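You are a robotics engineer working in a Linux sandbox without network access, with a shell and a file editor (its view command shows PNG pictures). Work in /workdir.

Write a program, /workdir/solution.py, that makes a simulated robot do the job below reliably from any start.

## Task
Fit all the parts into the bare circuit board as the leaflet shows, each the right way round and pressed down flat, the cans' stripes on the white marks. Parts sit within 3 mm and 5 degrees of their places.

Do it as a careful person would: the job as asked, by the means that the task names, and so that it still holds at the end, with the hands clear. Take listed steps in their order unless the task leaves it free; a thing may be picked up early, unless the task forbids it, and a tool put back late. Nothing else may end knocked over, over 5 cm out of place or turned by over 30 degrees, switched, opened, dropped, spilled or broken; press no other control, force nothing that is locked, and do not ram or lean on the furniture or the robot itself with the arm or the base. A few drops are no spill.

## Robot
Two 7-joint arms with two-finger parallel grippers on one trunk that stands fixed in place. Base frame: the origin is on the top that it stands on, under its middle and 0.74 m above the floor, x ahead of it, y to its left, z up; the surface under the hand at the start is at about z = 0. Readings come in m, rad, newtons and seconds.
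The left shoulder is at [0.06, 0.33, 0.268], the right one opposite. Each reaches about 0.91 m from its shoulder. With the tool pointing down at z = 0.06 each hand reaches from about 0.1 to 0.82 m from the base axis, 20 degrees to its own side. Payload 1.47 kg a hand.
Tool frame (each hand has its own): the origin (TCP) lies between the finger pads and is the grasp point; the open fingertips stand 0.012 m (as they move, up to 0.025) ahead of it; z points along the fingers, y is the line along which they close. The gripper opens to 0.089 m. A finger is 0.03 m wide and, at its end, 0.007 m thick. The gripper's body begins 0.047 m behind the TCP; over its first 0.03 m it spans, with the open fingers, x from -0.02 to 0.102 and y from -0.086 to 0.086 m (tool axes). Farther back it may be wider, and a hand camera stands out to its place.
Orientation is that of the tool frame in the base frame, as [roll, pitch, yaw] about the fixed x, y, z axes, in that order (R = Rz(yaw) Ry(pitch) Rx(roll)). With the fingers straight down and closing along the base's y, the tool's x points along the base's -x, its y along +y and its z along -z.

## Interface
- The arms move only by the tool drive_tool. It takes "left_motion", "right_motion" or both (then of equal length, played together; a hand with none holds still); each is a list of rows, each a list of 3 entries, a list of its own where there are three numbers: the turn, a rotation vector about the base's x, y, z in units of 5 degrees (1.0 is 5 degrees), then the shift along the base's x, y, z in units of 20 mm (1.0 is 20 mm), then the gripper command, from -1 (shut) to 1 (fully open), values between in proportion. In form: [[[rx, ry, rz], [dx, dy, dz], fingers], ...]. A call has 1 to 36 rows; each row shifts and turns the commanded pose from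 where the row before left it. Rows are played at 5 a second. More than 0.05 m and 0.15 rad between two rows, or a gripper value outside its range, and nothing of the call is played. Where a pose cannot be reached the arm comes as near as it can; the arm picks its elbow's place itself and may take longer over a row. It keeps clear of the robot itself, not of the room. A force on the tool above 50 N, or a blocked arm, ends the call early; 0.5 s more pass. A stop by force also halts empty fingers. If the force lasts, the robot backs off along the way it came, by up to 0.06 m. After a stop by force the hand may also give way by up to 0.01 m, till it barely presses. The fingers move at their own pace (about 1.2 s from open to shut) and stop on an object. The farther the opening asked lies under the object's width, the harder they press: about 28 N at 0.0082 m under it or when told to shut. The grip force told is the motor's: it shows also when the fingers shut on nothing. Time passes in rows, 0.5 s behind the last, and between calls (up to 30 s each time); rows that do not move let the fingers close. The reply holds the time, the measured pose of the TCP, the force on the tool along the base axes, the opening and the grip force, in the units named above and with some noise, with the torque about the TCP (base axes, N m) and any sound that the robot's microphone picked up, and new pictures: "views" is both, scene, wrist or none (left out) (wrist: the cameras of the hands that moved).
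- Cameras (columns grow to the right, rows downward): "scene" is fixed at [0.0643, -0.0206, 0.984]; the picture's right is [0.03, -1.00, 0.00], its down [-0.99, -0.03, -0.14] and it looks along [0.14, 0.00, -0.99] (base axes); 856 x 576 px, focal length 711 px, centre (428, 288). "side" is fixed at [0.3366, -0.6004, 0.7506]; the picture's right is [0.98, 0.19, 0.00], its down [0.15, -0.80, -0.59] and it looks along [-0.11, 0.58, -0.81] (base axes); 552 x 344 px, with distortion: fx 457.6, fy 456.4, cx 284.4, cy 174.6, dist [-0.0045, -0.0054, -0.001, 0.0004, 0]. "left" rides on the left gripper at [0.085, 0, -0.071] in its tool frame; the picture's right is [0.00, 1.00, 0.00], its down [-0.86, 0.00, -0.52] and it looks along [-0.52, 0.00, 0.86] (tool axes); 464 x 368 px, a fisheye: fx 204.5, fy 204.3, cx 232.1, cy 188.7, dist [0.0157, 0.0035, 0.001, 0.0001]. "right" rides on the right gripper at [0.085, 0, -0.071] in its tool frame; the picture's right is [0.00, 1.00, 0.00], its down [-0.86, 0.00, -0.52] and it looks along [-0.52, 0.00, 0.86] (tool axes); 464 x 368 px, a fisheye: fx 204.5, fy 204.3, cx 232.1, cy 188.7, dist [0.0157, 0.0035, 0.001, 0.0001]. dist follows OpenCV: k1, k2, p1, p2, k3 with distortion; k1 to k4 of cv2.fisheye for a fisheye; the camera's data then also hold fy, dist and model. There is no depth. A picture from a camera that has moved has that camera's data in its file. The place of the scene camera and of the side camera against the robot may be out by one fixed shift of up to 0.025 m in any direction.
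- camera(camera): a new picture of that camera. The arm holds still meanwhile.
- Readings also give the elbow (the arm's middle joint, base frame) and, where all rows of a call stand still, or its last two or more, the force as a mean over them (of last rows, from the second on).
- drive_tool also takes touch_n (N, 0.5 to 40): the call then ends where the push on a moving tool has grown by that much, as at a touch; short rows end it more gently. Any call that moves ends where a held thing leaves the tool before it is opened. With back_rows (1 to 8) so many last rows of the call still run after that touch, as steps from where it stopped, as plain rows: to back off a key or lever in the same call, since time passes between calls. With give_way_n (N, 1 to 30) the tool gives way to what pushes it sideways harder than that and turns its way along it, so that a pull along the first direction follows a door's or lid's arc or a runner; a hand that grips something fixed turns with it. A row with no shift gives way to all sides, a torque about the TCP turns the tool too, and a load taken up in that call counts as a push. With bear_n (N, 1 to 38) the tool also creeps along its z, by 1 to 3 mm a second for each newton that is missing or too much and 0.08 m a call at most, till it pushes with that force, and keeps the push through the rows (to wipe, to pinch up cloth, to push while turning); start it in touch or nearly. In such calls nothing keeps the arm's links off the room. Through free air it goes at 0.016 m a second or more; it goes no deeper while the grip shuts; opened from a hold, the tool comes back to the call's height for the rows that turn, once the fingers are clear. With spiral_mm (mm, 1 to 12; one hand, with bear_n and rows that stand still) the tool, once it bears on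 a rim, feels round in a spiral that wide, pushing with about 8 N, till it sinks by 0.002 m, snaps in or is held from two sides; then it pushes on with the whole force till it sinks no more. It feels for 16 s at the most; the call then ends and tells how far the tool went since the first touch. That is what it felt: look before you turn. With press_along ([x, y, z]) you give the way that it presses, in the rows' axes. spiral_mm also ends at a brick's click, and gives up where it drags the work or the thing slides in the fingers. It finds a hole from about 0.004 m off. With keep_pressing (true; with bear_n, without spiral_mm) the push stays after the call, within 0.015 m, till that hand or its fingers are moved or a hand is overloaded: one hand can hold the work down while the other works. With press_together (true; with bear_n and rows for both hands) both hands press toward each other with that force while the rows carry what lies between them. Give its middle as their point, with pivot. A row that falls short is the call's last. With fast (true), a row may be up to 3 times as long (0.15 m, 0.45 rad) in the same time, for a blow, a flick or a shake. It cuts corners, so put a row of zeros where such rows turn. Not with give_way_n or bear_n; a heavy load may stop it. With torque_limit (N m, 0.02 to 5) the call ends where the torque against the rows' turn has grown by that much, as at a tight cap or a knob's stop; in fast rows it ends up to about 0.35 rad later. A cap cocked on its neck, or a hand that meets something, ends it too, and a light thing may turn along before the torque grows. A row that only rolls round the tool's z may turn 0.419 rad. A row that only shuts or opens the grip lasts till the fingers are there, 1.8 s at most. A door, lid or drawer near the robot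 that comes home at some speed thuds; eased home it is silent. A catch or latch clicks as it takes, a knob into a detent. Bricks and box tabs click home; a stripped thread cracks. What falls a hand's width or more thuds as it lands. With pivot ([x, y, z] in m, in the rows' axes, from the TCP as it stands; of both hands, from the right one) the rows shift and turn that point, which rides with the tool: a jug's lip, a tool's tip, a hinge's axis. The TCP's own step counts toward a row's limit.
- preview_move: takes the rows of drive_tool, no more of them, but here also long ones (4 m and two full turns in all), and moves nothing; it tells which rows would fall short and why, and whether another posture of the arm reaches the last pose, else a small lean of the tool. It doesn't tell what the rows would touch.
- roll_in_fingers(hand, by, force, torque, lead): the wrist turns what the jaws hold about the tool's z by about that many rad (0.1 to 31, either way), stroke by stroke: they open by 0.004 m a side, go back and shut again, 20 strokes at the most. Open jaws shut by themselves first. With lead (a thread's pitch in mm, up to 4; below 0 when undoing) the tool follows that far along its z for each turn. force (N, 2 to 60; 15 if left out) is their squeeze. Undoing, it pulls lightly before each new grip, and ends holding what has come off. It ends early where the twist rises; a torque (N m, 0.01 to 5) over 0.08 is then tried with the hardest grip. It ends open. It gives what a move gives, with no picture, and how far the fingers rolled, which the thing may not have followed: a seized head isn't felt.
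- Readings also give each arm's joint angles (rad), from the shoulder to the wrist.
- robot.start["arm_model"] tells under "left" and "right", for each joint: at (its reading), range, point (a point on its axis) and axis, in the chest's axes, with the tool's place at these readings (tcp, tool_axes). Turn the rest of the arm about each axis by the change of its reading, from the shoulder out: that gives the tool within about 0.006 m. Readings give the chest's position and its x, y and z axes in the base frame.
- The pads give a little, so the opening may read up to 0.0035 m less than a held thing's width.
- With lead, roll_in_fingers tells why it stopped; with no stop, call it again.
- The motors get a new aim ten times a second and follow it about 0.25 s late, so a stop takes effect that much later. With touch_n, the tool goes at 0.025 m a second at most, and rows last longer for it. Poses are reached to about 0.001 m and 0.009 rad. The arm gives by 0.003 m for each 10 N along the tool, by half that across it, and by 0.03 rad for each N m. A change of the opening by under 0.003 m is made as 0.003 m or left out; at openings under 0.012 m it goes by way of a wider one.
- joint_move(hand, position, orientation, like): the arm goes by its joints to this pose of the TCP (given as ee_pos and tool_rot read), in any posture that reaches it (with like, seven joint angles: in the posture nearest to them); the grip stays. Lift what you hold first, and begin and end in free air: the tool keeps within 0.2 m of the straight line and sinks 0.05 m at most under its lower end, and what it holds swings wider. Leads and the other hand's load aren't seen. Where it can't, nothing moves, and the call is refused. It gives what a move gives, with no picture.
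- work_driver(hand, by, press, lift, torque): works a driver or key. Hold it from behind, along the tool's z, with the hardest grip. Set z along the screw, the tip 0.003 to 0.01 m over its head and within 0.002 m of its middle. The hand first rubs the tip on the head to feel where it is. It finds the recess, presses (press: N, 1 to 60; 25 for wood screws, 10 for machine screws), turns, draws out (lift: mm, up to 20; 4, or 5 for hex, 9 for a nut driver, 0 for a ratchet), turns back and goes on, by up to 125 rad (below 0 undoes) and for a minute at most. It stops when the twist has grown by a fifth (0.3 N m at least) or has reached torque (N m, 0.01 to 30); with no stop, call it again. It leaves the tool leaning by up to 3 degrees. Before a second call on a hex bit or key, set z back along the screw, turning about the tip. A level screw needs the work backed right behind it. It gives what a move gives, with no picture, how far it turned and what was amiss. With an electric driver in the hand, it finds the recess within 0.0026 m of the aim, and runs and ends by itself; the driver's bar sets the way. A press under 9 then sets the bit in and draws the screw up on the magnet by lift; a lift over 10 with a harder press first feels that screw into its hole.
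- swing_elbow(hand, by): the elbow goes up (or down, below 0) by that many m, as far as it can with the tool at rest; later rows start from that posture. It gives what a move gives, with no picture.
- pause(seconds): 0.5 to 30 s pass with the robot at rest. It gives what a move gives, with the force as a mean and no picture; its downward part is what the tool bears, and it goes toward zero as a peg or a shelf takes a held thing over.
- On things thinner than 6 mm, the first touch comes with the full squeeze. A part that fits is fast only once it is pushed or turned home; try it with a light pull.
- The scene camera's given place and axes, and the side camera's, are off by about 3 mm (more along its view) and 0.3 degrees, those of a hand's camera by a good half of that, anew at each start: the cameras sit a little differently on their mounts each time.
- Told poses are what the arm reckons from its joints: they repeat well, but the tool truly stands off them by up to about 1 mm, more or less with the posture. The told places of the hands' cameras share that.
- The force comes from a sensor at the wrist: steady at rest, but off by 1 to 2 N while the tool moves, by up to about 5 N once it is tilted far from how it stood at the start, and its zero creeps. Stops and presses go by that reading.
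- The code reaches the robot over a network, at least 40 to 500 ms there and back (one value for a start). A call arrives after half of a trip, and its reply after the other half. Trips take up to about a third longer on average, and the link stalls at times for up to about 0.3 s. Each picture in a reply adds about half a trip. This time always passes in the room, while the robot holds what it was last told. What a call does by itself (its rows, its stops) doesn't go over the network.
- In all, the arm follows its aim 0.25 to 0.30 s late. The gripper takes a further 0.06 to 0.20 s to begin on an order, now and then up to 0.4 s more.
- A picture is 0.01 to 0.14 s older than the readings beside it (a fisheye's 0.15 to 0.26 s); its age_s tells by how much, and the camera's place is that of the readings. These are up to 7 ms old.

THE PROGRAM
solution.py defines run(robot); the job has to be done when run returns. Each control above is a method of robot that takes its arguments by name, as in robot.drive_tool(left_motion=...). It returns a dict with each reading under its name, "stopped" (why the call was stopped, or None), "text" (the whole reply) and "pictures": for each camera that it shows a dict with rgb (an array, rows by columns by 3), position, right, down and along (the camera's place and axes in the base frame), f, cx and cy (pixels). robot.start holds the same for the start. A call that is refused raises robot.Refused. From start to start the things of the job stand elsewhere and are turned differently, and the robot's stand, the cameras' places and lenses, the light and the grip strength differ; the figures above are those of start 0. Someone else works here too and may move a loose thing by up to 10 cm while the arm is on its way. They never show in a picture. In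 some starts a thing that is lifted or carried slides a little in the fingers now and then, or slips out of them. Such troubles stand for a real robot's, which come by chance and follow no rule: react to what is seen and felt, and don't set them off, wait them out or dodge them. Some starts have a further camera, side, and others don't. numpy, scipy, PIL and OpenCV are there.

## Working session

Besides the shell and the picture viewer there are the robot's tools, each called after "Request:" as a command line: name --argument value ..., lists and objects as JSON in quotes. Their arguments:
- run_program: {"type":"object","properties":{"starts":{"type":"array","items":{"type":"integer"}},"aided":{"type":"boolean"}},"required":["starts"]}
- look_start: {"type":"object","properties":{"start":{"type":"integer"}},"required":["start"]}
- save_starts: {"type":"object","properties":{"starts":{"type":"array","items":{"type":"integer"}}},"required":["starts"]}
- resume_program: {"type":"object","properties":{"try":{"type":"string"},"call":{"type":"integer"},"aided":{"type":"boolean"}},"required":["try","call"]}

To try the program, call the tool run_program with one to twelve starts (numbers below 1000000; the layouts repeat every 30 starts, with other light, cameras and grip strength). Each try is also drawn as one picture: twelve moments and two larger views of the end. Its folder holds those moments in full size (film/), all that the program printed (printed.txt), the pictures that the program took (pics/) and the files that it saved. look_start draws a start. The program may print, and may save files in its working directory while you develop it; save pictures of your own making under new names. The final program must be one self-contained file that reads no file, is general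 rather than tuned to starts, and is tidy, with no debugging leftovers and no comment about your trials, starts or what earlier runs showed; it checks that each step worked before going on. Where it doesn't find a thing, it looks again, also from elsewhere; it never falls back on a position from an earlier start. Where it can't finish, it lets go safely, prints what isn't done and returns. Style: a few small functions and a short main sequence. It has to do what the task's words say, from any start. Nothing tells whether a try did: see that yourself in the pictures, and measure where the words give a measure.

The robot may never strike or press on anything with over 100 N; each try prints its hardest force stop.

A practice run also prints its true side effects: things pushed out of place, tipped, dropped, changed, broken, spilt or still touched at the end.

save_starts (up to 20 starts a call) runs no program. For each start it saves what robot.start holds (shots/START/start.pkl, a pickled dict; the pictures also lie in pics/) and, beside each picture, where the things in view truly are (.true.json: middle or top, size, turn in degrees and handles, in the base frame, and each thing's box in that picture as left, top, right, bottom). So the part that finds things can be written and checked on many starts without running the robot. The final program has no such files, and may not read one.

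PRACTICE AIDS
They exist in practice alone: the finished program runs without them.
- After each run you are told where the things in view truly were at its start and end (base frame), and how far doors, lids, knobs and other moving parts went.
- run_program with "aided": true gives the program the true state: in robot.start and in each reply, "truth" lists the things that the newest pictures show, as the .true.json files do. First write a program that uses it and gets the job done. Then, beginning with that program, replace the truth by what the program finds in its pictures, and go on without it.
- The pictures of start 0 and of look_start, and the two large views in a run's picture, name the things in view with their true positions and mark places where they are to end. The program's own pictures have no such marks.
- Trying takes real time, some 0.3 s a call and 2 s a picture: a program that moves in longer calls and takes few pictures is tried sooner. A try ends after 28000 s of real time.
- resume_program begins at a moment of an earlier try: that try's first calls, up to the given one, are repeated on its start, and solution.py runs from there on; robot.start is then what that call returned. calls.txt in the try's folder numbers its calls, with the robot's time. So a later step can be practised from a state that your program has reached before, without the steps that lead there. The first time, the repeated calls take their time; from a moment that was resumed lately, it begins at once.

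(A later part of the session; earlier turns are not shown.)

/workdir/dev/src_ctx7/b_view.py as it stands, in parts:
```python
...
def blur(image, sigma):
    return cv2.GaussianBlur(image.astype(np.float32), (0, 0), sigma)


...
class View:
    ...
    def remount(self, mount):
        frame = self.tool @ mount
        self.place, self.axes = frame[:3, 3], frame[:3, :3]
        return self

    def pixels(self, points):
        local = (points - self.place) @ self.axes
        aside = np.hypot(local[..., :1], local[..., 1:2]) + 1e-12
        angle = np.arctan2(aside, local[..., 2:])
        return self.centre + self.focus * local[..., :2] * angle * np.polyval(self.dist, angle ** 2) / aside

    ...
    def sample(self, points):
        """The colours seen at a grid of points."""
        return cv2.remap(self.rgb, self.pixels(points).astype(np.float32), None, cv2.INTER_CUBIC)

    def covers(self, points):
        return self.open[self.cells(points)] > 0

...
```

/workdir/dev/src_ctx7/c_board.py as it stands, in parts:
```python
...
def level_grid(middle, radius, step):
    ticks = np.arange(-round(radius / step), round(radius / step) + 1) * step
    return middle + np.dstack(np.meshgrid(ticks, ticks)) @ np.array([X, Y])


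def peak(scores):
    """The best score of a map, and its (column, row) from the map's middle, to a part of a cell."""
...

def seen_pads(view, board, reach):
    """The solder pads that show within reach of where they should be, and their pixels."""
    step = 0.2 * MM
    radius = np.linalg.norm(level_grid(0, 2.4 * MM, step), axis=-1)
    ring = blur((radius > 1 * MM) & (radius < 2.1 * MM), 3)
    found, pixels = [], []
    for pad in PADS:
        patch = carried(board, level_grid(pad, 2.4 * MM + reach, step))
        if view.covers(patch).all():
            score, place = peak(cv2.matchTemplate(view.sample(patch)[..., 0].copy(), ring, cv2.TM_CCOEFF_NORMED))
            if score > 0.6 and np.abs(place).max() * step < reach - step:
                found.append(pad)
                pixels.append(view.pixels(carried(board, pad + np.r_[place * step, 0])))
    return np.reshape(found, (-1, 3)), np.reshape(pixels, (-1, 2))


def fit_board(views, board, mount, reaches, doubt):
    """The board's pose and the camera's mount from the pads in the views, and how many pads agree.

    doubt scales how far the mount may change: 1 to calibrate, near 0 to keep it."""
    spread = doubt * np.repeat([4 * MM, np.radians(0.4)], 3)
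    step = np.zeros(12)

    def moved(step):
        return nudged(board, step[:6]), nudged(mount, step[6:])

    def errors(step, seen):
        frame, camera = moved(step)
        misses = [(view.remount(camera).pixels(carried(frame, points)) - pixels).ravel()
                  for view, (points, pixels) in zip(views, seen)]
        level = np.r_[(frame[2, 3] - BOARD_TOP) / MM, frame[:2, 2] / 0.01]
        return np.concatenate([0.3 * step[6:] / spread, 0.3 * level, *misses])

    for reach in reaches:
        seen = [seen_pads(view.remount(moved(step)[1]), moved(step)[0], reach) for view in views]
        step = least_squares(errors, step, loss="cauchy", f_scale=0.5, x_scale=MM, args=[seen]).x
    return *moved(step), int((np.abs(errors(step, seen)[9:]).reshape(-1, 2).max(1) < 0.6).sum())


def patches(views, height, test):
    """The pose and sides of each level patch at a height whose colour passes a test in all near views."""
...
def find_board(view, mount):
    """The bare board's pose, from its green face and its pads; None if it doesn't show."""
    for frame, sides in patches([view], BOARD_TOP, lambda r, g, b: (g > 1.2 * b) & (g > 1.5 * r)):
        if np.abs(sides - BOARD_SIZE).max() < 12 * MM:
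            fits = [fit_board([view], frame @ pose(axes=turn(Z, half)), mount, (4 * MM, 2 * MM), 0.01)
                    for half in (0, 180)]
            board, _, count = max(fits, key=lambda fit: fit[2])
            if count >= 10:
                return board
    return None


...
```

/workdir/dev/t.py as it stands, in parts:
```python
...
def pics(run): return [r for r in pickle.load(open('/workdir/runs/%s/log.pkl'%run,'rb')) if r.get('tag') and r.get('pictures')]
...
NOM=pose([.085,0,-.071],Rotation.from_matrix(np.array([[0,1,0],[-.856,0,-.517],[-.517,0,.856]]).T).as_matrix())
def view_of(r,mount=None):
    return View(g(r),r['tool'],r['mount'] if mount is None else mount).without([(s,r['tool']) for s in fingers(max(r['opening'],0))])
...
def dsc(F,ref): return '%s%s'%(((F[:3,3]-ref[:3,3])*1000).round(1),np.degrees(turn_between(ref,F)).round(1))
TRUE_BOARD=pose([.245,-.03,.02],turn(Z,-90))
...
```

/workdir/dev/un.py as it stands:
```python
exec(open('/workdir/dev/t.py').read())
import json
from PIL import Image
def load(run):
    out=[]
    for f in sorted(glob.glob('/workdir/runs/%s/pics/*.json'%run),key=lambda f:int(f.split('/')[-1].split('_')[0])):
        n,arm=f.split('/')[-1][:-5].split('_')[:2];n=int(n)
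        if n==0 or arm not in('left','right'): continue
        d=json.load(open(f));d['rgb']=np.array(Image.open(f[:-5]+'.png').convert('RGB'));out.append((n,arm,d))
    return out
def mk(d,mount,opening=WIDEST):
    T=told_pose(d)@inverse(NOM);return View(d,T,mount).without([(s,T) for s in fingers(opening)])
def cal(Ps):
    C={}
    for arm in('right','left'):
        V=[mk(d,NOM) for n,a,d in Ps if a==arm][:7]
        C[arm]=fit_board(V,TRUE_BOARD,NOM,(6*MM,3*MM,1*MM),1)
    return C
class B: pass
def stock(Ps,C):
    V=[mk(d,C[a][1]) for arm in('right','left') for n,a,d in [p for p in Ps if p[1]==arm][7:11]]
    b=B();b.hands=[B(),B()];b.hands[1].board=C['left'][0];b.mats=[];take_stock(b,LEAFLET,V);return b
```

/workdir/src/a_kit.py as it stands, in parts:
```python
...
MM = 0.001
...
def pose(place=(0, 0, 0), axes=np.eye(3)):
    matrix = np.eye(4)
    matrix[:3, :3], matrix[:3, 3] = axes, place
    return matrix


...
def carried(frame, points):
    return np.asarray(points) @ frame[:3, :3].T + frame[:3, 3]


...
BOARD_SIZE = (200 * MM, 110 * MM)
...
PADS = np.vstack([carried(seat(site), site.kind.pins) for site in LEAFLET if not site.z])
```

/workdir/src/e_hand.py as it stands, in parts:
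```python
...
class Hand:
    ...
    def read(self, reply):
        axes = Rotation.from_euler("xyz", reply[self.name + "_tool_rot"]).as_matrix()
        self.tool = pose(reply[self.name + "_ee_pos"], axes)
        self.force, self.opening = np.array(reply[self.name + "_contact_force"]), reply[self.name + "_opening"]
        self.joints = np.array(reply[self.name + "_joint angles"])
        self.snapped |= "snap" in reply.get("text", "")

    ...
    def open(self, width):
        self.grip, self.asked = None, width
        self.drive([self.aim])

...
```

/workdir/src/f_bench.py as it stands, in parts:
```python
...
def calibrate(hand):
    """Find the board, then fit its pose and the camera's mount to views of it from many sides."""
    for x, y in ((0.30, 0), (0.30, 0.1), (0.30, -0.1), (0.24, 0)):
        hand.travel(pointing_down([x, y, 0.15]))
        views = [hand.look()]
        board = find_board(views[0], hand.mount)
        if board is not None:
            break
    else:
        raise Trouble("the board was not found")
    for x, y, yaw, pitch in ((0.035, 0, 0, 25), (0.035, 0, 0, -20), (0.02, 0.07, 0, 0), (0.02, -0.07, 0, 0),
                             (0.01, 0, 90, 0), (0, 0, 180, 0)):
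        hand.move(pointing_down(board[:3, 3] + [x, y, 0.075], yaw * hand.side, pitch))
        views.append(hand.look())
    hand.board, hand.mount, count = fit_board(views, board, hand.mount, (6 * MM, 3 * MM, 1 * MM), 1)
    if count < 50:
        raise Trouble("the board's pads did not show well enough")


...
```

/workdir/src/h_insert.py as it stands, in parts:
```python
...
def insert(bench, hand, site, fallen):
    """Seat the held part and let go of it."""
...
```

View /workdir/v/a.png

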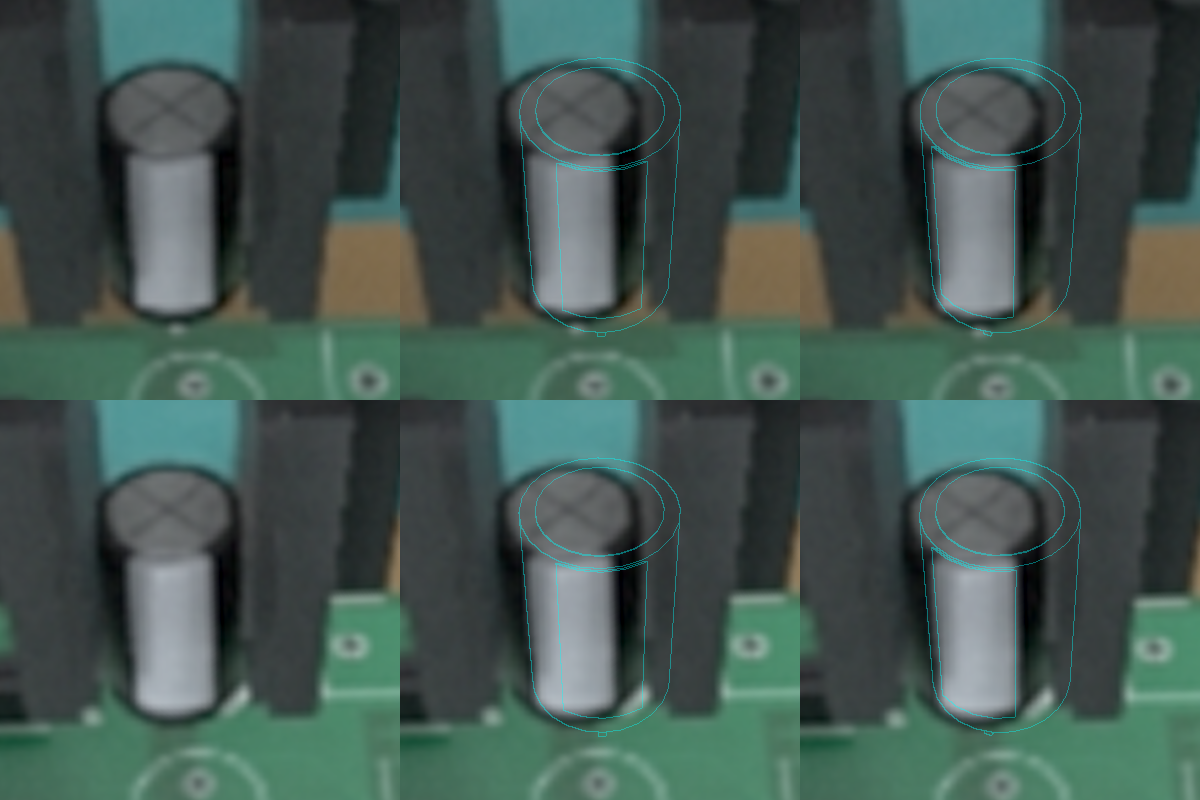

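View /workdir/v/b.png

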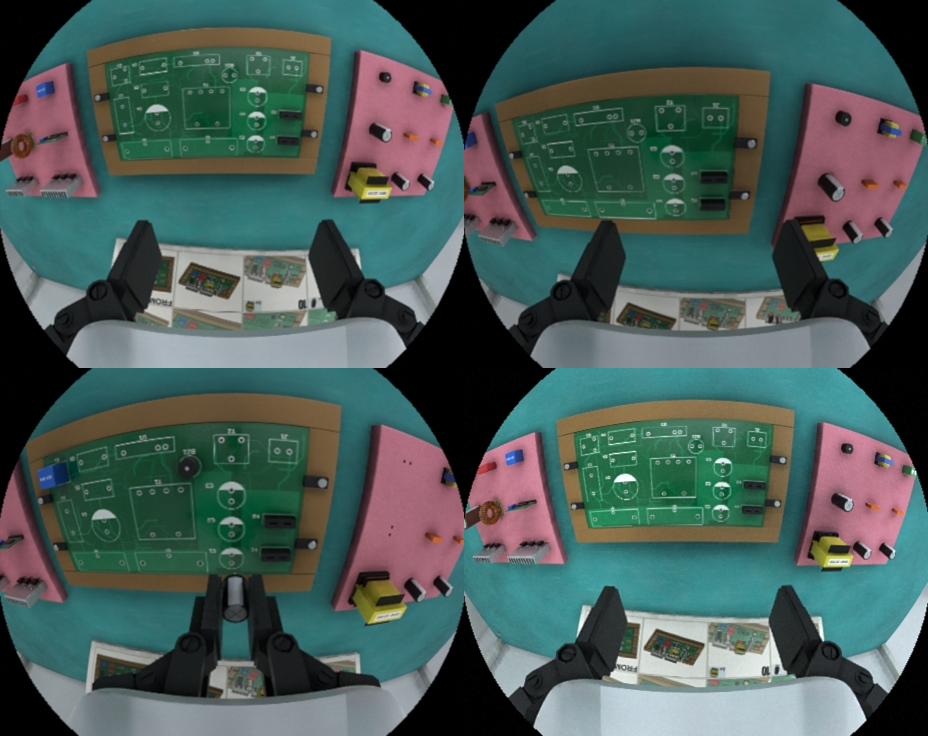

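```bash
cd /workdir && export OMP_NUM_THREADS=1 OPENBLAS_NUM_THREADS=1 && cat > dev/c46.py <<'E'
exec(open('/workdir/dev/t.py').read())
L=pics('045_start46')
for arm in('right','left'):
    R=[r for r in L if r['arm']==arm and r['tag'][1]=='calibrate']
    told=R[0]['mount'];print(arm,'told mount',dsc(told,NOM))
    V=[view_of(r,told) for r in R]
    b0=find_board(V[0],told);print('first',dsc(b0,TRUE_BOARD))
    for name,B,M,reaches in(('as run',b0,told,(6*MM,3*MM,1*MM)),('true start',TRUE_BOARD,NOM,(6*MM,3*MM,1*MM)),('more',b0,told,(6*MM,6*MM,3*MM,3*MM,1*MM))):
        b,m,c=fit_board(V,B,M,reaches,1);print(name,dsc(b,TRUE_BOARD),dsc(m,NOM),c)
        out=[]
        for v in V:
            v.remount(m);p,px=seen_pads(v,b,1*MM);e=np.abs(v.pixels(carried(b,p))-px).max(1) if len(p) else np.zeros(0)
            p3,px3=seen_pads(v,b,4*MM);d=np.median(v.pixels(carried(b,p3))-px3,0) if len(p3) else None
            out.append((len(p),int((e<.6).sum()),len(p3),d))
        print('   ',out)
E
python3 dev/c46.py
```

```text
right told mount [0.9 1.  1.2][ 0.1 -0.  -0. ]
first [-5.   2.3  2.9][-0.1  0.3  0.1]
as run [0.5 2.8 0.6][-0.2  0.1 -0. ] [-3.7  1.7  3.9][ 0.1 -0.3  0.1] 156
    [(31, 31, 34, array([-0.13,  0.02])), (32, 32, 35, array([ 0.19, -0.02])), (31, 31, 35, array([ 0.07, -0.04])), (30, 30, 33, array([-0.02,  0.01])), (31, 31, 33, array([-0.12,  0.08])), (1, 1, 32, array([-3.08, -2.78])), (0, 0, 3, array([-3.38, -0.71]))]
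true start [0.4 0.2 0.6][-0.   0.1 -0. ] [-3.6 -1.   4. ][ 0.1 -0.3  0.1] 212
    [(31, 31, 34, array([-0.16, -0.01])), (32, 32, 35, array([ 0.19, -0.05])), (31, 31, 35, array([ 0.11, -0.07])), (30, 30, 33, array([-0.01,  0.  ])), (31, 31, 33, array([-0.12,  0.04])), (30, 30, 32, array([0.02, 0.14])), (27, 27, 28, array([-0.06, -0.13]))]
more [0.4 0.2 0.6][-0.   0.1 -0. ] [-3.6 -1.   4. ][ 0.1 -0.3  0.1] 212
    [(31, 31, 34, array([-0.16, -0.01])), (32, 32, 35, array([ 0.19, -0.05])), (31, 31, 35, array([ 0.1 , -0.07])), (30, 30, 33, array([-0.01,  0.  ])), (31, 31, 33, array([-0.12,  0.04])), (30, 30, 32, array([0.02, 0.14])), (27, 27, 28, array([-0.06, -0.13]))]
left told mount [ 0.4 -0.7  0.4][-0.   0.  -0.1]
first [-2.5  1.2 -2. ][0.  0.1 0.1]
as run [0.3 1.5 0. ][ 0.2 -0.   0. ] [-1.8 -1.  -1.5][-0.2 -0.1 -0. ] 207
    [(30, 30, 35, array([0.05, 0.11])), (31, 31, 32, array([-0., -0.])), (31, 31, 33, array([0.03, 0.02])), (29, 29, 32, array([-0.02,  0.06])), (29, 29, 34, array([-0.09,  0.08])), (31, 30, 33, array([ 0.24, -0.12])), (27, 27, 27, array([-0.17, -0.09]))]
true start [0.3 1.5 0. ][ 0.2 -0.   0. ] [-1.8 -1.  -1.5][-0.2 -0.1 -0. ] 207
    [(30, 30, 35, array([0.05, 0.11])), (31, 31, 32, array([-0., -0.])), (31, 31, 33, array([0.03, 0.02])), (29, 29, 32, array([-0.02,  0.06])), (29, 29, 34, array([-0.09,  0.08])), (31, 30, 33, array([ 0.24, -0.12])), (27, 27, 27, array([-0.17, -0.09]))]
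more [0.3 1.5 0. ][ 0.2 -0.   0. ] [-1.8 -1.  -1.5][-0.2 -0.1 -0. ] 207
    [(30, 30, 35, array([0.05, 0.11])), (31, 31, 32, array([-0., -0.])), (31, 31, 33, array([0.03, 0.02])), (29, 29, 32, array([-0.02,  0.06])), (29, 29, 34, array([-0.09,  0.08])), (31, 30, 33, array([ 0.24, -0.12])), (27, 27, 27, array([-0.17, -0.09]))]
```

```bash
cd /workdir; nproc; export OMP_NUM_THREADS=1 OPENBLAS_NUM_THREADS=1 && cat > dev/mc0.py <<'E'
exec(open('/workdir/dev/un.py').read())
from multiprocessing import Pool
def one(run):
    Ps=load(run);out=[]
    for arm in('right','left'):
        D=[d for n,a,d in Ps if a==arm][:7]
        V=[mk(d,NOM) for d in D]
        b,m,c=fit_board(V,TRUE_BOARD,NOM,(6*MM,6*MM,3*MM,1*MM),1)
        per=[len(seen_pads(v.remount(m),b,1*MM)[0]) for v in V]
        out.append((run,arm,D,b,m,c,per))
    return out
runs=[r.split('/')[-1] for r in sorted(glob.glob('/workdir/runs/04[24]_*'))]
with Pool(4) as p: R=sum(p.map(one,runs),[])
pickle.dump(R,open('/workdir/dev/mc.pkl','wb'))
for run,arm,D,b,m,c,per in R: print(run[4:],arm[0],dsc(b,TRUE_BOARD),((m[:3,3]-NOM[:3,3])@NOM[:3,:3]*1000).round(1),c,per)
E
time python3 dev/mc0.py
```

```text
2
start31 r [ 0.  -1.  -0.7][-0.   0.2  0. ] [-1.7 -2.5  1.7] 209 [30, 32, 32, 32, 31, 30, 25]
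start31 l [-0.1 -0.6 -0.1][ 0.   0.  -0.2] [1.  0.6 4.2] 210 [32, 31, 31, 29, 30, 31, 26]
start32 r [ 0.5 -0.1 -0.2][-0.   0.1  0. ] [-0.6 -0.1  0.2] 202 [31, 31, 31, 30, 31, 28, 20]
start32 l [ 0. -0. -0.][-0.1 -0.1 -0.1] [ 2.5 -1.9 -0.8] 211 [30, 32, 32, 30, 32, 31, 24]
start33 r [ 1.1 -0.  -0.5][ 0.1 -0.  -0. ] [0.9 0.6 0.3] 202 [30, 31, 31, 29, 29, 28, 25]
start33 l [0.3 0.3 0.2][-0.1  0.1 -0. ] [ 0.8  2.4 -0.8] 208 [31, 32, 31, 29, 31, 30, 24]
start34 r [ 0.2  0.  -0.5][0.  0.1 0. ] [ 1.   2.5 -2.7] 202 [29, 31, 30, 29, 31, 29, 23]
start34 l [ 0.   0.4 -0.1][ 0.1  0.1 -0.1] [-0.1  1.2  0.7] 204 [31, 30, 31, 27, 33, 30, 23]
start35 r [-0.8  0.6 -0.4][0.1 0.  0. ] [ 0.5  1.8 -0. ] 202 [31, 31, 31, 29, 31, 28, 22]
start35 l [ 0.4 -0.2 -0.2][-0.   0.  -0.1] [ 1.9 -0.9  3.1] 214 [30, 31, 31, 32, 31, 31, 28]
start36 r [-1.3 -0.  -0.9][ 0.1  0.1 -0.1] [ 1.3 -1.8  3.8] 203 [31, 32, 31, 29, 33, 29, 21]
start36 l [-0.5 -0.4  0.2][0.  0.2 0.1] [ 0.9  0.8 -1. ] 197 [29, 30, 30, 31, 31, 29, 19]
start37 r [-0.8  1.4 -1.1][ 0.2 -0.   0.2] [-0.6  0.6  1.9] 215 [30, 33, 33, 32, 32, 28, 28]
start37 l [-0.5 -0.2  0.1][ 0.1  0.  -0. ] [ 1.2 -0.4 -1. ] 207 [30, 31, 32, 31, 31, 31, 21]
start38 r [-0.8 -0.1 -0.4][-0.  -0.1  0. ] [ 0.2  1.1 -4.2] 207 [30, 33, 31, 32, 30, 28, 27]
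start38 l [-0.3 -0.   0.7][-0.   0.2 -0. ] [-0.4  1.3  1.7] 198 [29, 31, 29, 31, 31, 31, 18]
start39 r [ 0.  -1.1 -0.4][ 0.  0. -0.] [ 0.4  0.1 -1. ] 206 [30, 32, 29, 30, 30, 31, 24]
start39 l [ 0.3 -0.1  0.4][-0.   0.1  0.1] [1.9 1.1 0.3] 206 [31, 29, 30, 30, 31, 33, 22]
start40 r [-0.8 -1.1 -0.2][-0.  0. -0.] [ 0.4 -0.3  1.6] 212 [33, 31, 32, 30, 31, 31, 24]
start40 l [ 0.5 -1.2  1. ][-0.1  0.  -0.1] [-0.6 -0.2 -1.3] 204 [29, 31, 30, 30, 31, 31, 22]
start41 r [ 1.3 -0.1 -0.7][-0.1  0.1 -0.1] [ 0.  -0.4 -3.9] 192 [29, 31, 30, 30, 29, 24, 19]
start41 l [ 0.2  0.3 -0.2][ 0.  0. -0.] [-0.1 -0.2  1.5] 205 [30, 29, 29, 29, 31, 32, 25]
start42 r [ 0.3 -0.1 -0.5][-0.2  0.1 -0.1] [ 0.7 -0.3  0.1] 201 [30, 29, 30, 30, 30, 31, 21]
start42 l [0.1 0.4 0.8][ 0.1 -0.   0.2] [-2.4 -0.7 -5.5] 208 [29, 34, 31, 30, 29, 29, 25]
start43 r [-1.1 -0.  -0.7][-0.1  0.  -0.1] [ 0.5  0.7 -0.3] 210 [26, 30, 32, 33, 32, 30, 29]
start43 l [-0.8 -0.3  0. ][ 0.   0.1 -0. ] [-0.1  0.1  1.6] 211 [30, 31, 31, 32, 31, 31, 27]
start44 r [ 0.9 -0.1 -0.9][ 0. -0.  0.] [-1.2  0.9 -0.7] 203 [29, 31, 30, 30, 31, 29, 23]
start44 l [0.4 0.  0.5][ 0.   0.1 -0.1] [ 0.3  0.6 -3. ] 209 [33, 31, 33, 30, 31, 31, 21]
start45 r [-0.2 -1.1 -0.7][-0.  -0.  -0.1] [-1.3  1.1  0.1] 218 [34, 32, 34, 32, 31, 31, 24]
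start45 l [ 0.4 -0.6  0.4][-0.   0.1 -0.1] [ 0.6 -0.5 -2.8] 208 [30, 32, 31, 29, 31, 31, 24]
start46 r [-0.5  1.  -0.5][ 0.1 -0.  -0. ] [-1.6  0.8  5.2] 217 [32, 32, 31, 31, 30, 28, 33]
start46 l [ 0.   1.3 -0. ][ 0.2 -0.   0. ] [-1.2  2.1 -0.5] 204 [30, 29, 31, 30, 29, 30, 25]
start47 r [-1.2  0.5 -0.5][ 0.   0.1 -0.1] [1.1 2.  0.6] 208 [32, 31, 31, 32, 30, 28, 23]
start47 l [-0.2 -1.1  0. ][-0.   0.1 -0.1] [-0.7 -0.4  2.8] 206 [29, 30, 32, 29, 28, 32, 28]
start48 r [ 1.2  0.5 -0.8][ 0.   0.1 -0.1] [-1.8  1.4 -6.4] 200 [31, 31, 31, 30, 29, 27, 21]
start48 l [-0.2  0.3  0.1][ 0.   0.1 -0. ] [ 1.2 -0.4 -0.2] 208 [31, 32, 32, 30, 31, 32, 20]
start49 r [-1.   0.8 -0.8][ 0.   0.2 -0. ] [ 0.6  0.1 -1.7] 199 [29, 30, 29, 31, 31, 28, 21]
start49 l [-0.8  0.2  0.1][0.1 0.1 0.1] [-0.5  0.1 -2.2] 210 [30, 33, 31, 32, 31, 31, 22]
start50 r [ 0.5 -1.3 -1.1][0.1 0.1 0. ] [0.5 0.6 0.3] 198 [29, 30, 31, 30, 30, 27, 21]
start50 l [0.6 0.1 0.5][-0.   0.1 -0. ] [ 0.2 -1.1 -2.9] 209 [33, 33, 33, 30, 30, 29, 24]
start51 r [ 0.7 -1.3 -0.3][-0.1  0.1 -0.2] [ 1.6  1.6 -1.9] 204 [31, 32, 30, 31, 30, 29, 21]
start51 l [1.6 0.  0.4][-0.   0.1  0.2] [ 0.4  1.1 -3.5] 218 [34, 32, 32, 34, 31, 33, 24]
start52 r [-1.6  0.4  0.2][-0.   0.1  0. ] [ 0.  -0.   0.2] 196 [29, 31, 31, 29, 30, 26, 20]
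start52 l [-0.1 -0.5  0.3][-0.   0.1 -0.1] [ 1.2  1.  -2.1] 209 [29, 33, 30, 30, 31, 30, 26]
start53 r [-0.8 -1.3 -0. ][-0.1 -0.1  0.2] [-0.2  0.   3.1] 206 [28, 31, 33, 30, 29, 33, 25]
start53 l [ 1.7 -1.3  0.3][-0.2 -0.2  0. ] [ 1.4 -0.4 -0.6] 204 [31, 31, 31, 29, 31, 30, 22]
start54 r [ 0.5  0.1 -1.1][-0.   0.2  0.1] [ 0.9  0.7 -0. ] 212 [31, 34, 32, 32, 31, 30, 23]
start54 l [ 0.6 -0.   0.2][-0.1 -0.   0.1] [ 0.2 -2.5 -0.9] 207 [32, 31, 32, 30, 31, 29, 22]
real	0m34.292s
user	1m2.751s
sys	0m1.364s
```

```bash
cd /workdir && export OMP_NUM_THREADS=1 OPENBLAS_NUM_THREADS=1 && cat > dev/mc.py <<'E'
exec(open('/workdir/dev/un.py').read())
from multiprocessing import Pool
R=pickle.load(open('/workdir/dev/mc.pkl','rb'))
VAR=eval(sys.argv[1]);K=float(sys.argv[2])
def one(i):
    run,arm,D,b,m,c,per=R[i%len(R)];rng=np.random.default_rng(i)
    off=K*rng.normal(size=3)*[1.2,1.2,2.5]*MM
    m0=m@pose(off,Rotation.from_rotvec(K*np.radians(.12)*rng.normal(size=3)).as_matrix())
    V=[mk(d,m0) for d in D]
    b0=find_board(V[0],m0)
    if b0 is None: return off*1000,None
    res=[]
    for reaches in VAR:
        b1,m1,c=fit_board(V,b0,m0,np.array(reaches)*MM,1)
        res.append((round(1000*max(np.abs((b1-b)[:3,3]).max(),np.abs((m1-m)[:3,3]).max()),1),c))
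    return off*1000,res
with Pool(2) as p: O=p.map(one,range(int(sys.argv[3])))
for off,res in O:
    if res is None or max(r[0] for r in res)>.5: print(off.round(1),res)
print('no board',sum(r is None for _,r in O),'bad',[sum(r is not None and r[k][0]>.5 for _,r in O) for k in range(len(VAR))],'of',len(O))
E
time python3 dev/mc.py "[(6,3,1),(6,6,6,3,1),(4,6,9,12,3,1)]" 2 96
```

```text
[-1.6 -0.4  8.3] [(np.float64(4.0), 121), (np.float64(4.0), 121), (np.float64(0.0), 202)]
[  2.5   4.3 -12.8] [(np.float64(0.0), 196), (np.float64(0.0), 196), (np.float64(10.0), 150)]
[-4.2 -3.2 -6.8] [(np.float64(4.9), 152), (np.float64(0.0), 204), (np.float64(0.0), 203)]
[0.1 3.3 6.1] [(np.float64(2.8), 151), (np.float64(0.0), 196), (np.float64(0.0), 196)]
[ 4.4 -7.4  4.8] [(np.float64(2.1), 155), (np.float64(0.0), 210), (np.float64(0.0), 210)]
[-3.4 -2.9 -6.5] [(np.float64(7.8), 140), (np.float64(0.0), 202), (np.float64(0.0), 202)]
[-4.6 -7.2  5.8] [(np.float64(3.0), 151), (np.float64(0.0), 204), (np.float64(0.0), 204)]
[3.  1.9 4.8] [(np.float64(5.1), 160), (np.float64(10.0), 161), (np.float64(0.0), 209)]
[-0.1 -3.  12.9] None
[ 2.2 -1.1 -6.6] [(np.float64(7.2), 155), (np.float64(7.2), 155), (np.float64(0.0), 210)]
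[-2.7 -2.6 -3.8] [(np.float64(2.2), 153), (np.float64(0.0), 202), (np.float64(0.0), 202)]
[1.4 3.3 1.2] [(np.float64(0.8), 153), (np.float64(0.0), 208), (np.float64(0.0), 207)]
[-2.4  3.8  9.6] [(np.float64(0.8), 151), (np.float64(5.0), 154), (np.float64(4.9), 113)]
[4.5 2.1 3.6] [(np.float64(4.7), 149), (np.float64(10.0), 152), (np.float64(0.0), 192)]
[-2.4 -0.1  2.9] [(np.float64(2.4), 152), (np.float64(4.4), 151), (np.float64(0.0), 210)]
[ 1.  -1.4 13.3] None
[4.1 2.5 5.5] [(np.float64(2.4), 156), (np.float64(0.0), 200), (np.float64(0.0), 200)]
[ -3.7  -0.9 -11.8] [(np.float64(10.1), 154), (np.float64(11.1), 151), (np.float64(0.0), 198)]
[ 4.4 -1.1 -0.5] [(np.float64(5.1), 153), (np.float64(0.0), 198), (np.float64(0.0), 198)]
[-5.9 -2.4 -6.7] [(np.float64(1.8), 151), (np.float64(5.2), 151), (np.float64(6.1), 150)]
no board 2 bad [np.int64(17), np.int64(8), np.int64(3)] of 96
real	3m33.213s
user	6m47.867s
sys	0m2.066s
```

```bash
cd /workdir && cp -r src dev/src_044 && export OMP_NUM_THREADS=1 OPENBLAS_NUM_THREADS=1 && python3 - <<'E'
import sys; sys.path.insert(0,'/workdir/dev'); from sub import *
sub('src/c_board.py',
('''def seen_pads(view, board, reach):
    """The solder pads that show within reach of where they should be, and their pixels."""
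    step = 0.2 * MM
    radius = np.linalg.norm(level_grid(0, 2.4 * MM, step), axis=-1)
    ring = blur((radius > 1 * MM) & (radius < 2.1 * MM), 3)
    found, pixels = [], []
    for pad in PADS:
        patch = carried(board, level_grid(pad, 2.4 * MM + reach, step))
        if view.covers(patch).all():
            score, place = peak(cv2.matchTemplate(view.sample(patch)[..., 0].copy(), ring, cv2.TM_CCOEFF_NORMED))
            if score > 0.6 and np.abs(place).max() * step < reach - step:
                found.append(pad)
                pixels.append(view.pixels(carried(board, pad + np.r_[place * step, 0])))
    return np.reshape(found, (-1, 3)), np.reshape(pixels, (-1, 2))
''','''def ring_scores(view, board, pad, reach, step):
    """For each shift of a solder pad within some reach: how well a view shows its ring there."""
    radius = np.linalg.norm(level_grid(0, 2.4 * MM, step), axis=-1)
    ring = blur((radius > 1 * MM) & (radius < 2.1 * MM), 0.6 * MM / step)
    patch = view.sample(carried(board, level_grid(pad, 2.4 * MM + reach, step)))
    return cv2.matchTemplate(patch[..., 0].copy(), ring, cv2.TM_CCOEFF_NORMED)


def shifted_onto(view, board):
    """The board's pose shifted to where most of its pads show in a view."""
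    step = 0.4 * MM
    votes = sum(ring_scores(view, board, pad, 24 * MM, step).clip(0) ** 6 for pad in PADS)
    return board @ pose(np.r_[peak(blur(votes, 1.5 * MM / step))[1] * step, 0])


def seen_pads(view, board, reach):
    """The solder pads that show within reach of where they should be, and their pixels."""
    step, found, pixels = 0.2 * MM, [], []
    for pad in PADS:
        if view.covers(carried(board, level_grid(pad, 2.4 * MM + reach, step))).all():
            score, place = peak(ring_scores(view, board, pad, reach, step))
            if score > 0.6 and np.abs(place).max() * step < reach - step:
                found.append(pad)
                pixels.append(view.pixels(carried(board, pad + np.r_[place * step, 0])))
    return np.reshape(found, (-1, 3)), np.reshape(pixels, (-1, 2))
'''),
('''def fit_board(views, board, mount, reaches, doubt):
    """The board's pose and the camera's mount from the pads in the views, and how many pads agree.
''','''def fit_board(views, board, mount, reaches, doubt):
    """The board's pose and the camera's mount from the pads in the views, and how many pads agree in the worst view.
'''),
('''    for reach in reaches:
        seen = [seen_pads(view.remount(moved(step)[1]), moved(step)[0], reach) for view in views]
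        step = least_squares(errors, step, loss="cauchy", f_scale=0.5, x_scale=MM, args=[seen]).x
    return *moved(step), int((np.abs(errors(step, seen)[9:]).reshape(-1, 2).max(1) < 0.6).sum())
''','''    for reach in reaches:
        frame, camera = moved(step)
        seen = [seen_pads(view, shifted_onto(view.remount(camera), frame), reach) for view in views]
        step = least_squares(errors, step, loss="cauchy", f_scale=0.5 * reach / MM, x_scale=MM, args=[seen]).x
    agree = np.abs(errors(step, seen)[9:]).reshape(-1, 2).max(1) < 0.6
    return *moved(step), min(map(sum, np.split(agree, np.cumsum([len(points) for points, _ in seen])[:-1])))
'''))
sub('src/f_bench.py',
('''    hand.board, hand.mount, count = fit_board(views, board, hand.mount, (6 * MM, 3 * MM, 1 * MM), 1)
    if count < 50:''','''    hand.board, hand.mount, count = fit_board(views, board, hand.mount, (3 * MM, 3 * MM, 1 * MM), 1)
    if count < 8:'''))
E
time python3 dev/mc.py "[(3,3,1)]" 2 96
```

```text
[-0.1 -3.  12.9] None
[ 1.  -1.4 13.3] None
no board 2 bad [np.int64(0)] of 96
real	2m25.548s
user	4m35.798s
sys	0m2.491s
```

```bash
cd /workdir && export OMP_NUM_THREADS=1 OPENBLAS_NUM_THREADS=1 && python3 - <<'E'
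import sys; sys.path.insert(0,'/workdir/dev'); from sub import *
sub('src/c_board.py',("np.abs(sides - BOARD_SIZE).max() < 12 * MM","np.abs(sides - BOARD_SIZE).max() < 20 * MM"))
E
cat > dev/calall.py <<'E'
exec(open('/workdir/dev/t.py').read())
from multiprocessing import Pool
runs={}
for f in sorted(glob.glob('/workdir/runs/0[34]*/log.pkl')): runs[f.split('/')[-2].split('start')[-1]]=f.split('/')[-2]
def one(run):
    L=pics(run);out=[]
    for arm in('right','left'):
        A=[r for r in L if r['arm']==arm];R=[r for r in A if r['tag'][1]=='calibrate'][-7:]
        if len(R)<7: continue
        told=R[0]['mount'];V=[view_of(r,told) for r in R];b0=find_board(V[0],told)
        if b0 is None: out.append('%s %s NO BOARD'%(run,arm));continue
        b,m,c=fit_board(V,b0,told,(3*MM,3*MM,1*MM),1)
        old=[r for r in A if r['tag'][1]!='calibrate']
        out.append('%s %s %d %s  vs old %s'%(run,arm[0],c,((b-TRUE_BOARD)[:3,3]*1000).round(1),old and ((m-old[0]['mount'])[:3,3]*1000).round(1)))
    return out
with Pool(2) as p:
    for o in p.map(one,list(runs.values())): print(' | '.join(o))
E
time python3 dev/calall.py; python3 - <<'E'
exec(open('/workdir/dev/un.py').read())
R=pickle.load(open('/workdir/dev/mc.pkl','rb'))
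E
```

```text
036_start6 r 22 [0.4 0.3 0.8]  vs old [-0. -0. -0.] | 036_start6 l 26 [-0.2 -0.1  0.5]  vs old [-0.  0. -0.]
036_start7 r 24 [-0.  -0.4  0.5]  vs old [-0.1  0.  -0.1] | 036_start7 l 26 [0.2 0.  0.6]  vs old [-0. -0. -0.]
032_start0 r 24 [0.  0.1 0.3]  vs old [ 0. -0.  0.] | 032_start0 l 26 [0.  0.2 0.8]  vs old [0.1 0.  0.1]
032_start20 r 20 [ 0.2 -0.8 -0.1]  vs old [ 0. -0. -0.] | 032_start20 l 24 [ 0.1 -0.2  0.7]  vs old [-0. -0. -0.]
032_start21 r 27 [-0.2 -0.3  1.6]  vs old [-0.1  0.  -0. ] | 032_start21 l 0 [-1.1  0.3 -0.1]  vs old [-0.4 -0.1 -0.3]
036_start8 r 23 [ 0.1 -0.   0.6]  vs old [-0.   0.  -0.1] | 036_start8 l 23 [ 0.2 -0.1  0.5]  vs old [-0.  0. -0.]
036_start4 r 23 [-0.1  0.3  0.3]  vs old [0. 0. 0.] | 036_start4 l 26 [ 0.2 -0.4  0.2]  vs old [0.1 0.  0.1]
036_start5 r 24 [-0.2 -0.1  0.4]  vs old [0. 0. 0.] | 036_start5 l 20 [ 0.1 -0.8 -0.1]  vs old [0.1 0.  0. ]
036_start9 r 24 [0.1 0.3 0.3]  vs old [-0.  0. -0.] | 036_start9 l 21 [0.8 0.2 0.1]  vs old [-0.  0.  0.]
037_start11 r 21 [ 0.   0.5 -0.1]  vs old [0. 0. 0.] | 037_start11 l 26 [0.  0.2 0.2]  vs old [-0.  0. -0.]
037_start14 r 25 [ 0.3 -0.2  0.2]  vs old [-0.1  0.  -0. ] | 037_start14 l 22 [ 0.1  0.3 -0.1]  vs old [0. 0. 0.]
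037_start15 r 26 [-0.2 -0.3  0.3]  vs old [0.  0.1 0. ] | 037_start15 l 21 [-0.2 -0.3  0.2]  vs old [0. 0. 0.]
037_start18 r 20 [0.1 0.1 0.2]  vs old [-0.1  0.  -0. ] | 037_start18 l 26 [-0.  -0.   0.4]  vs old [ 0. -0.  0.]
039_start22 r 21 [ 0.   0.7 -0.9]  vs old [0. 0. 0.] | 039_start22 l 20 [-0.   0.4 -0. ]  vs old [ 0.  0. -0.]
037_start23 r 27 [-0.6  0.   0.3]  vs old [0.1 0.  0. ] | 037_start23 l 17 [-0.2 -0.2  0.3]  vs old [ 0.  -0.1 -0. ]
037_start24 r 23 [ 0.2  0.1 -0.2]  vs old [-0. -0. -0.] | 037_start24 l 26 [ 0.  -0.3  0.5]  vs old [ 0. -0.  0.]
037_start25 r 27 [ 0.2 -0.3  0.3]  vs old [-0.   0.  -0.1] | 037_start25 l 0 [-0.7  0.4  1.2]  vs old [-0.3 -0.  -0.2]
039_start26 r 26 [-0.3 -0.1  0.8]  vs old [ 0. -0.  0.] | 039_start26 l 25 [ 0.3 -0.2  0.2]  vs old [-0. -0. -0.]
037_start3 r 27 [-0.2 -0.6  0.4]  vs old [-0.  0. -0.] | 037_start3 l 23 [0.5 0.1 0.3]  vs old [-0. -0. -0.]
039_start1 r 27 [ 0.1 -0.1  0.6]  vs old [ 0.  0. -0.] | 039_start1 l 25 [0.1 0.8 0.2]  vs old [ 0. -0.  0.]
038_start12 r 27 [-0.  -0.1  0.2]  vs old [ 0. -0. -0.] | 038_start12 l 25 [ 0.  -0.   0.3]  vs old [ 0. -0. -0.]
038_start16 r 25 [-0.6 -0.2 -0.6]  vs old [ 0. -0.  0.] | 038_start16 l 28 [-0.4  0.5  0.1]  vs old [ 0. -0.  0.]
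038_start28 r 22 [-0.1 -0.   0.6]  vs old [ 0. -0.  0.] | 038_start28 l 21 [ 0.1 -0.4  0.7]  vs old [-0.1 -0.  -0. ]
038_start29 r 19 [-0.   0.3  0.1]  vs old [ 0.  0. -0.] | 038_start29 l 23 [-0.1  0.3  0.5]  vs old [-0.1 -0.  -0. ]
039_start10 r 25 [-0.2 -0.2  0.5]  vs old [-0.  0. -0.] | 039_start10 l 26 [0.4 0.  0. ]  vs old [-0.  0. -0.]

039_start17 r 25 [-0.5 -0.   0.8]  vs old [0. 0. 0.] | 039_start17 l 27 [0.  0.  0.9]  vs old [-0. -0. -0.]
039_start19 r 21 [-0.2  0.   1. ]  vs old [ 0. -0.  0.] | 039_start19 l 19 [-0.3 -0.3  0.4]  vs old [-0. -0. -0.]
039_start27 r 27 [-0.2 -0.3  0.3]  vs old [-0.  0. -0.] | 039_start27 l 19 [ 1.  -0.7  0.5]  vs old [-0. -0. -0.]
043_start34 r 19 [-0.5 -0.4 -0.2]  vs old [0. 0. 0.] | 043_start34 l 23 [ 0.4  0.3 -0.3]  vs old [ 0. -0.  0.]
043_start37 r 27 [0.4 0.9 0.1]  vs old [ 0. -0. -0.] | 043_start37 l 23 [-0.2  0.1  0.4]  vs old [-0. -0. -0.]
045_start46 r 27 [0.4 0.2 0.6]  vs old [ 0.2 -2.7  0.1] | 045_start46 l 27 [0.3 1.5 0. ]  vs old [-0.  0. -0.]
real	1m33.883s
user	2m51.193s
sys	0m2.474s
```

```bash
cd /workdir && cat src/i_fallen.py
```

```text
# ---------------------------------------------------------------- a part that has fallen

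MEETING = np.array([0.28, 0, 0.17])  # where one hand gives a part to the other
FINGER_EDGE = 15 * MM
Sighting = namedtuple("Sighting", "hand frame clearness")
FAR_LOOKOUTS = [(0.30, 0.04, 0), (0.20, 0.04, 90), (0.16, 0.10, 90), (0.36, 0.46, 50), (0.24, 0.53, 90)]


def ring_of_looks(bench, hand, spot):
    """Poses of a hand, clear of all things, from which its camera sees a spot from all sides."""
    places = [np.array([spot[0] - back, spot[1], max(0.09, spot[2] + 0.05)]) for back in (0, 0.03, 0.06, 0.09)]
    tools, obstacles = [], bench.obstacles(hand)
    for heading in np.linspace(*EASY, 6):
        tools += [tool for tool in (hand.headed(place, heading) for place in places)
                  if clearance(tool, WIDEST, obstacles, 0) > 0][:1]
    return tools


def doubt(bench, hand, kind, frame):
    """How much it tells against a part's pose that it is sunk into something, afloat, or up on other parts."""
    points, materials, _ = kind.looks
    points, things = carried(frame, points[materials >= 0][::20]), bench.parts(hand) + bench.ground(hand)
    if gaps(points.mean(0), things) < -1.5 * MM or not -PIN < gaps(points, things).min() < 1.5 * PIN:
        return np.inf
    return 0.4 * (gaps(points, bench.ground(hand)).min() > 1.5 * PIN)


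def inspect(bench, kind, spot):
    """Look at a spot from all sides for a part that lies there."""
    rings = {hand: ring_of_looks(bench, hand, spot) for hand in bench.hands}
    for hand in sorted(rings, key=lambda hand: sum(map(hand.strain, rings[hand]))):
        bench.make_way_for(hand)
        hand.asked, views = WIDEST, []
        for tool in filter(hand.can_reach, rings[hand]):
            with contextlib.suppress(Astray):
                hand.travel(tool)
                views.append(hand.look().without(bench.known(hand)))
        if len(views) > 2:
            frame, clearness = confirm_lying(kind, spot, views, bench.ground(hand))
            return Sighting(hand, frame, clearness - doubt(bench, hand, kind, frame))
    return Sighting(None, None, 0)


def ever_wider_views(bench):
    """Views in which a part may show: around where a hand was last, and then of the whole bench."""
    hand = min(bench.hands, key=lambda hand: np.linalg.norm(hand.tool[:3, 3] - HUB))
    x, y = np.clip(hand.tool[:2, 3], [0.22, -0.3], [0.3, 0.3])
    yield look_round(bench, hand, [(x, y * hand.side, yaw) for yaw in (0, 90, 180)])
    yield look_all_over(bench, LOOKOUTS + FAR_LOOKOUTS)


def sightings(bench, kind):
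    """What shows at the likeliest spots for a part, one after the other."""
    any_hand, tried = bench.hands[0], [] if bench.left_at is None else [bench.left_at]
    for spot in tried:
        yield inspect(bench, kind, spot)
    for views in ever_wider_views(bench):
        views = [view.without(bench.known(any_hand)) for view in views]
        spots = [spot for spot in find_lying(kind, views, bench.ground(any_hand), any_hand.board)
                 if all(np.linalg.norm((spot - old)[:2]) > 15 * MM for old in tried)]
        for spot in spots[:3]:
            tried.append(spot)
            yield inspect(bench, kind, spot)


def search(bench, kind):
    """Find a part wherever it lies; on a ground of its own colour it shows faintly, which has to do if nothing
    better turns up. The hand that saw it and the part's pose are returned."""
    best = Sighting(None, None, 0.2)
    for sighting in sightings(bench, kind):
        best = max(best, sighting, key=lambda sighting: sighting.clearness)
        if best.clearness > 0.45:
            break
    if best.frame is None:
        raise Missing("the part was not found")
    bench.left_at = carried(best.frame, kind.middle)
    bench.clear_to = max(bench.clear_to, carried(best.frame, kind.hull.corners)[:, 0].max() + 5 * MM)
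    return best.hand, best.frame


def closing_axes(kind, frame):
    """The directions in a part's frame along which the fingers can close on its sides."""
    level = np.cross(frame[2, :3], Z)
    axes = [unit(level)] if kind.rolls and np.linalg.norm(level) > 0.3 else [X, Y]
    return axes + [-axis for axis in axes]


def deep_grips(kind, place, across, ahead):
    """Grips in line with a place on a part that close across and point ahead, with costs; the deeper the better."""
    depths, axes = (kind.hull.corners - place) @ ahead, np.column_stack([np.cross(across, ahead), across, ahead])
    for cost, share in ((0, 0.85), (0.15, 0.65), (0.4 + kind.rolls, 0.45)):
        yield cost, grip_at(kind, place + (depths.min() + min(share * np.ptp(depths), 0.035 * share)) * ahead, axes)


def top_grips(kind, frame):
    """Grips with which a part can be inserted."""
    return [(10 * abs(shift) + cost, grip_at(kind, tip * Z + shift * np.cross(across, -Z),
                                             np.column_stack([np.cross(across, -Z), across, -Z])))
            for across in closing_axes(kind, frame) for shift in np.array([0, -5, 5, -10, 10]) * MM
            for cost, tip in ((0, kind.tip), (0.1, max(kind.tip, 0.5 * kind.size[2])))]


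def side_grips(kind, frame):
    """Grips that leave the upper half of a part free for the other hand."""
    grips = []
    for across in closing_axes(kind, frame):
        widths = np.abs((kind.hull.corners - kind.middle) @ across)
        waist = kind.hull.corners[widths > widths.max() - 0.6 * MM, 2].min()
        share = np.clip(waist + 6 * MM * (waist > 0.3 * kind.size[2]), 0.45 * kind.size[2], 0.65 * kind.size[2])
        place = np.r_[kind.middle[:2], share - FINGER_EDGE]
        grips += [(0.3 + cost, grip) for cost, grip in deep_grips(kind, place, across, np.cross(-Z, across))]
    return grips


def any_grips(kind, frame):
    """Grips that only serve to lift a part out of where it lies: on its sides, or, as in a gap on the bench,
    square to the robot however the part is turned. A leaning grip helps to lay an upright part on its side."""
    grips, down = [], -frame[2, :3]
    own = [(0.3 * abs(axis[2]), axis, lean) for axis in closing_axes(kind, frame) + [Z, -Z] for lean in (0, -25, 25)]
    square = [(0.8, side * axis, 0) for axis in frame[:2, :3] for side in (1, -1)]
    for (extra, across, lean), shift in itertools.product(own + square, np.arange(-12, 13, 3) * MM):
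        if abs(across @ down) < 0.8:
            ahead = turn(across, lean) @ unit(down - (down @ across) * across)
            grips += [(1 + extra + cost + 20 * abs(shift) + abs(lean) / 250 + 8 * max(abs(ahead[2]) - 0.9, 0), grip)
                      for cost, grip in deep_grips(kind, kind.middle + shift * np.cross(across, ahead), across, ahead)]
    return grips


def lay_down(bench, hand):
    """Lay the held part on its side, in the most open place on the mats or, unless it is green, the board."""
    bench.make_way_for(hand)
    (kind, held, width), obstacles = hand.grip, bench.obstacles(hand)
    spots = np.vstack([carried(frame, level_grid(0, 60 * MM, 30 * MM)).reshape(-1, 3) for _, frame in bench.mats]
                      + [carried(hand.board, np.outer([-0.04, 0, 0.04], X))] * ("green" not in kind.materials))
    crowding = np.maximum(0.07 - gaps(spots + 10 * MM * Z, [*bench.parts(hand), bench.leaflet(hand)]), 0)
    corners = np.vstack([carried(held, solid.corners) for solid in kind.whole]
                        + [solid.corners for solid in fingers(width)])
    options = []
    for number in np.argsort(crowding + 0.05 * np.linalg.norm(spots - HUB, axis=1))[:10]:
        for yaw, pitch in itertools.product(range(0, 360, 90), (0, 20, 40, 60)):
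            axes = pointing_down(HUB, yaw, pitch)[:3, :3]
            foot = np.r_[(axes @ carried(held, kind.middle))[:2], (corners @ axes[2]).min()]
            tool = pose(spots[number] - foot, axes)
            cost = 20 * crowding[number] + 2 * abs(tool[2, :3] @ held[:3, 2]) + pitch / 300 + hand.strain(tool)
            cost += tightness(clearance(pose(3 * MM * Z) @ tool, width, obstacles))
            options.append(Option(cost, hand, hand.grip, [tool]))
    tool = choose(bench, options).tools[0]
    hand.travel(hovering(pose(0.02 * Z) @ tool))
    hand.move(pose(0.02 * Z) @ tool, pace=10 * MM, touch_n=8)
    hand.drive([pose(-2 * MM * Z) @ tool], pace=2.5 * MM, touch_n=5)
    bench.left_at = carried(tool @ held, kind.middle)
    let_go(hand)


def hand_over(bench, giver, site):
    """Show a part that is held by its sides to the other hand, which takes it by its top and is returned."""
    kind, taker = site.kind, bench.other(giver)
    giver.travel(pose(MEETING, turn(X, -45 * giver.side)) @ pointing_down([0, 0, 0], 270 * giver.side))
    frame = giver.tool @ giver.grip.held
    tip = max(kind.tip, carried(inverse(giver.grip.held), -FINGER_EDGE * X)[2] + 1.5 * MM)
    over = pose(carried(frame, (kind.high[2] + 0.03) * Z), turn(X, -45 * taker.side))
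    try:
        taker.asked, views = WIDEST, []
        taker.travel(backed(over @ pose(axes=DOWN), 0.12))
        for yaw in range(0, 360, 90):
            taker.roll_to(over @ pointing_down([0, 0, 0], yaw * taker.side))
            views.append(taker.look())
        frame = confirm_held(kind, frame, giver.tool[:3, 2], views)
        places = [lambda hand: frame, lambda hand: hand.board @ seat(site)]
        options = grip_options(bench, [taker], upright_grips(kind, tip), places)
        _, _, grip, tools = min(options, key=lambda option: option.cost)
        taker.roll_to(backed(tools[0], kind.high[2] - tip + 20 * MM))
        taker.open(grip.width + 2 * STROKE)
        taker.close_on(frame, grip)
        giver.open(min(giver.opening + 3 * STROKE, WIDEST))
    finally:
        for hand in (taker, giver):
            hand.drive([backed(hand.aim, 0.03)], pace=10 * MM)
        for hand in (taker, giver):
            hand.drive([backed(hand.aim, 0.12)])
    giver.park()
    return taker


def take_lying(bench, site, seer, seen):
    """Pick up a part that lies anyhow; the hand that then holds it by its top is returned."""
    kind = site.kind
    places = [lambda hand: hand.board @ inverse(seer.board) @ seen, lambda hand: hand.board @ seat(site)]
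    from_top = grip_options(bench, bench.hands, top_grips(kind, seen), places)
    from_side = grip_options(bench, bench.hands, side_grips(kind, seen), places[:1])
    anyhow = grip_options(bench, bench.hands, any_grips(kind, seen), places[:1])
    best = choose(bench, from_top + from_side + anyhow)
    pick_up(bench, best.hand, places[0](best.hand), best.grip)
    bench.left_at = None
    if any(best is option for option in anyhow):
        raise Trouble("the part has to be laid in the open first")
    return best.hand if any(best is option for option in from_top) else hand_over(bench, best.hand, site)
```

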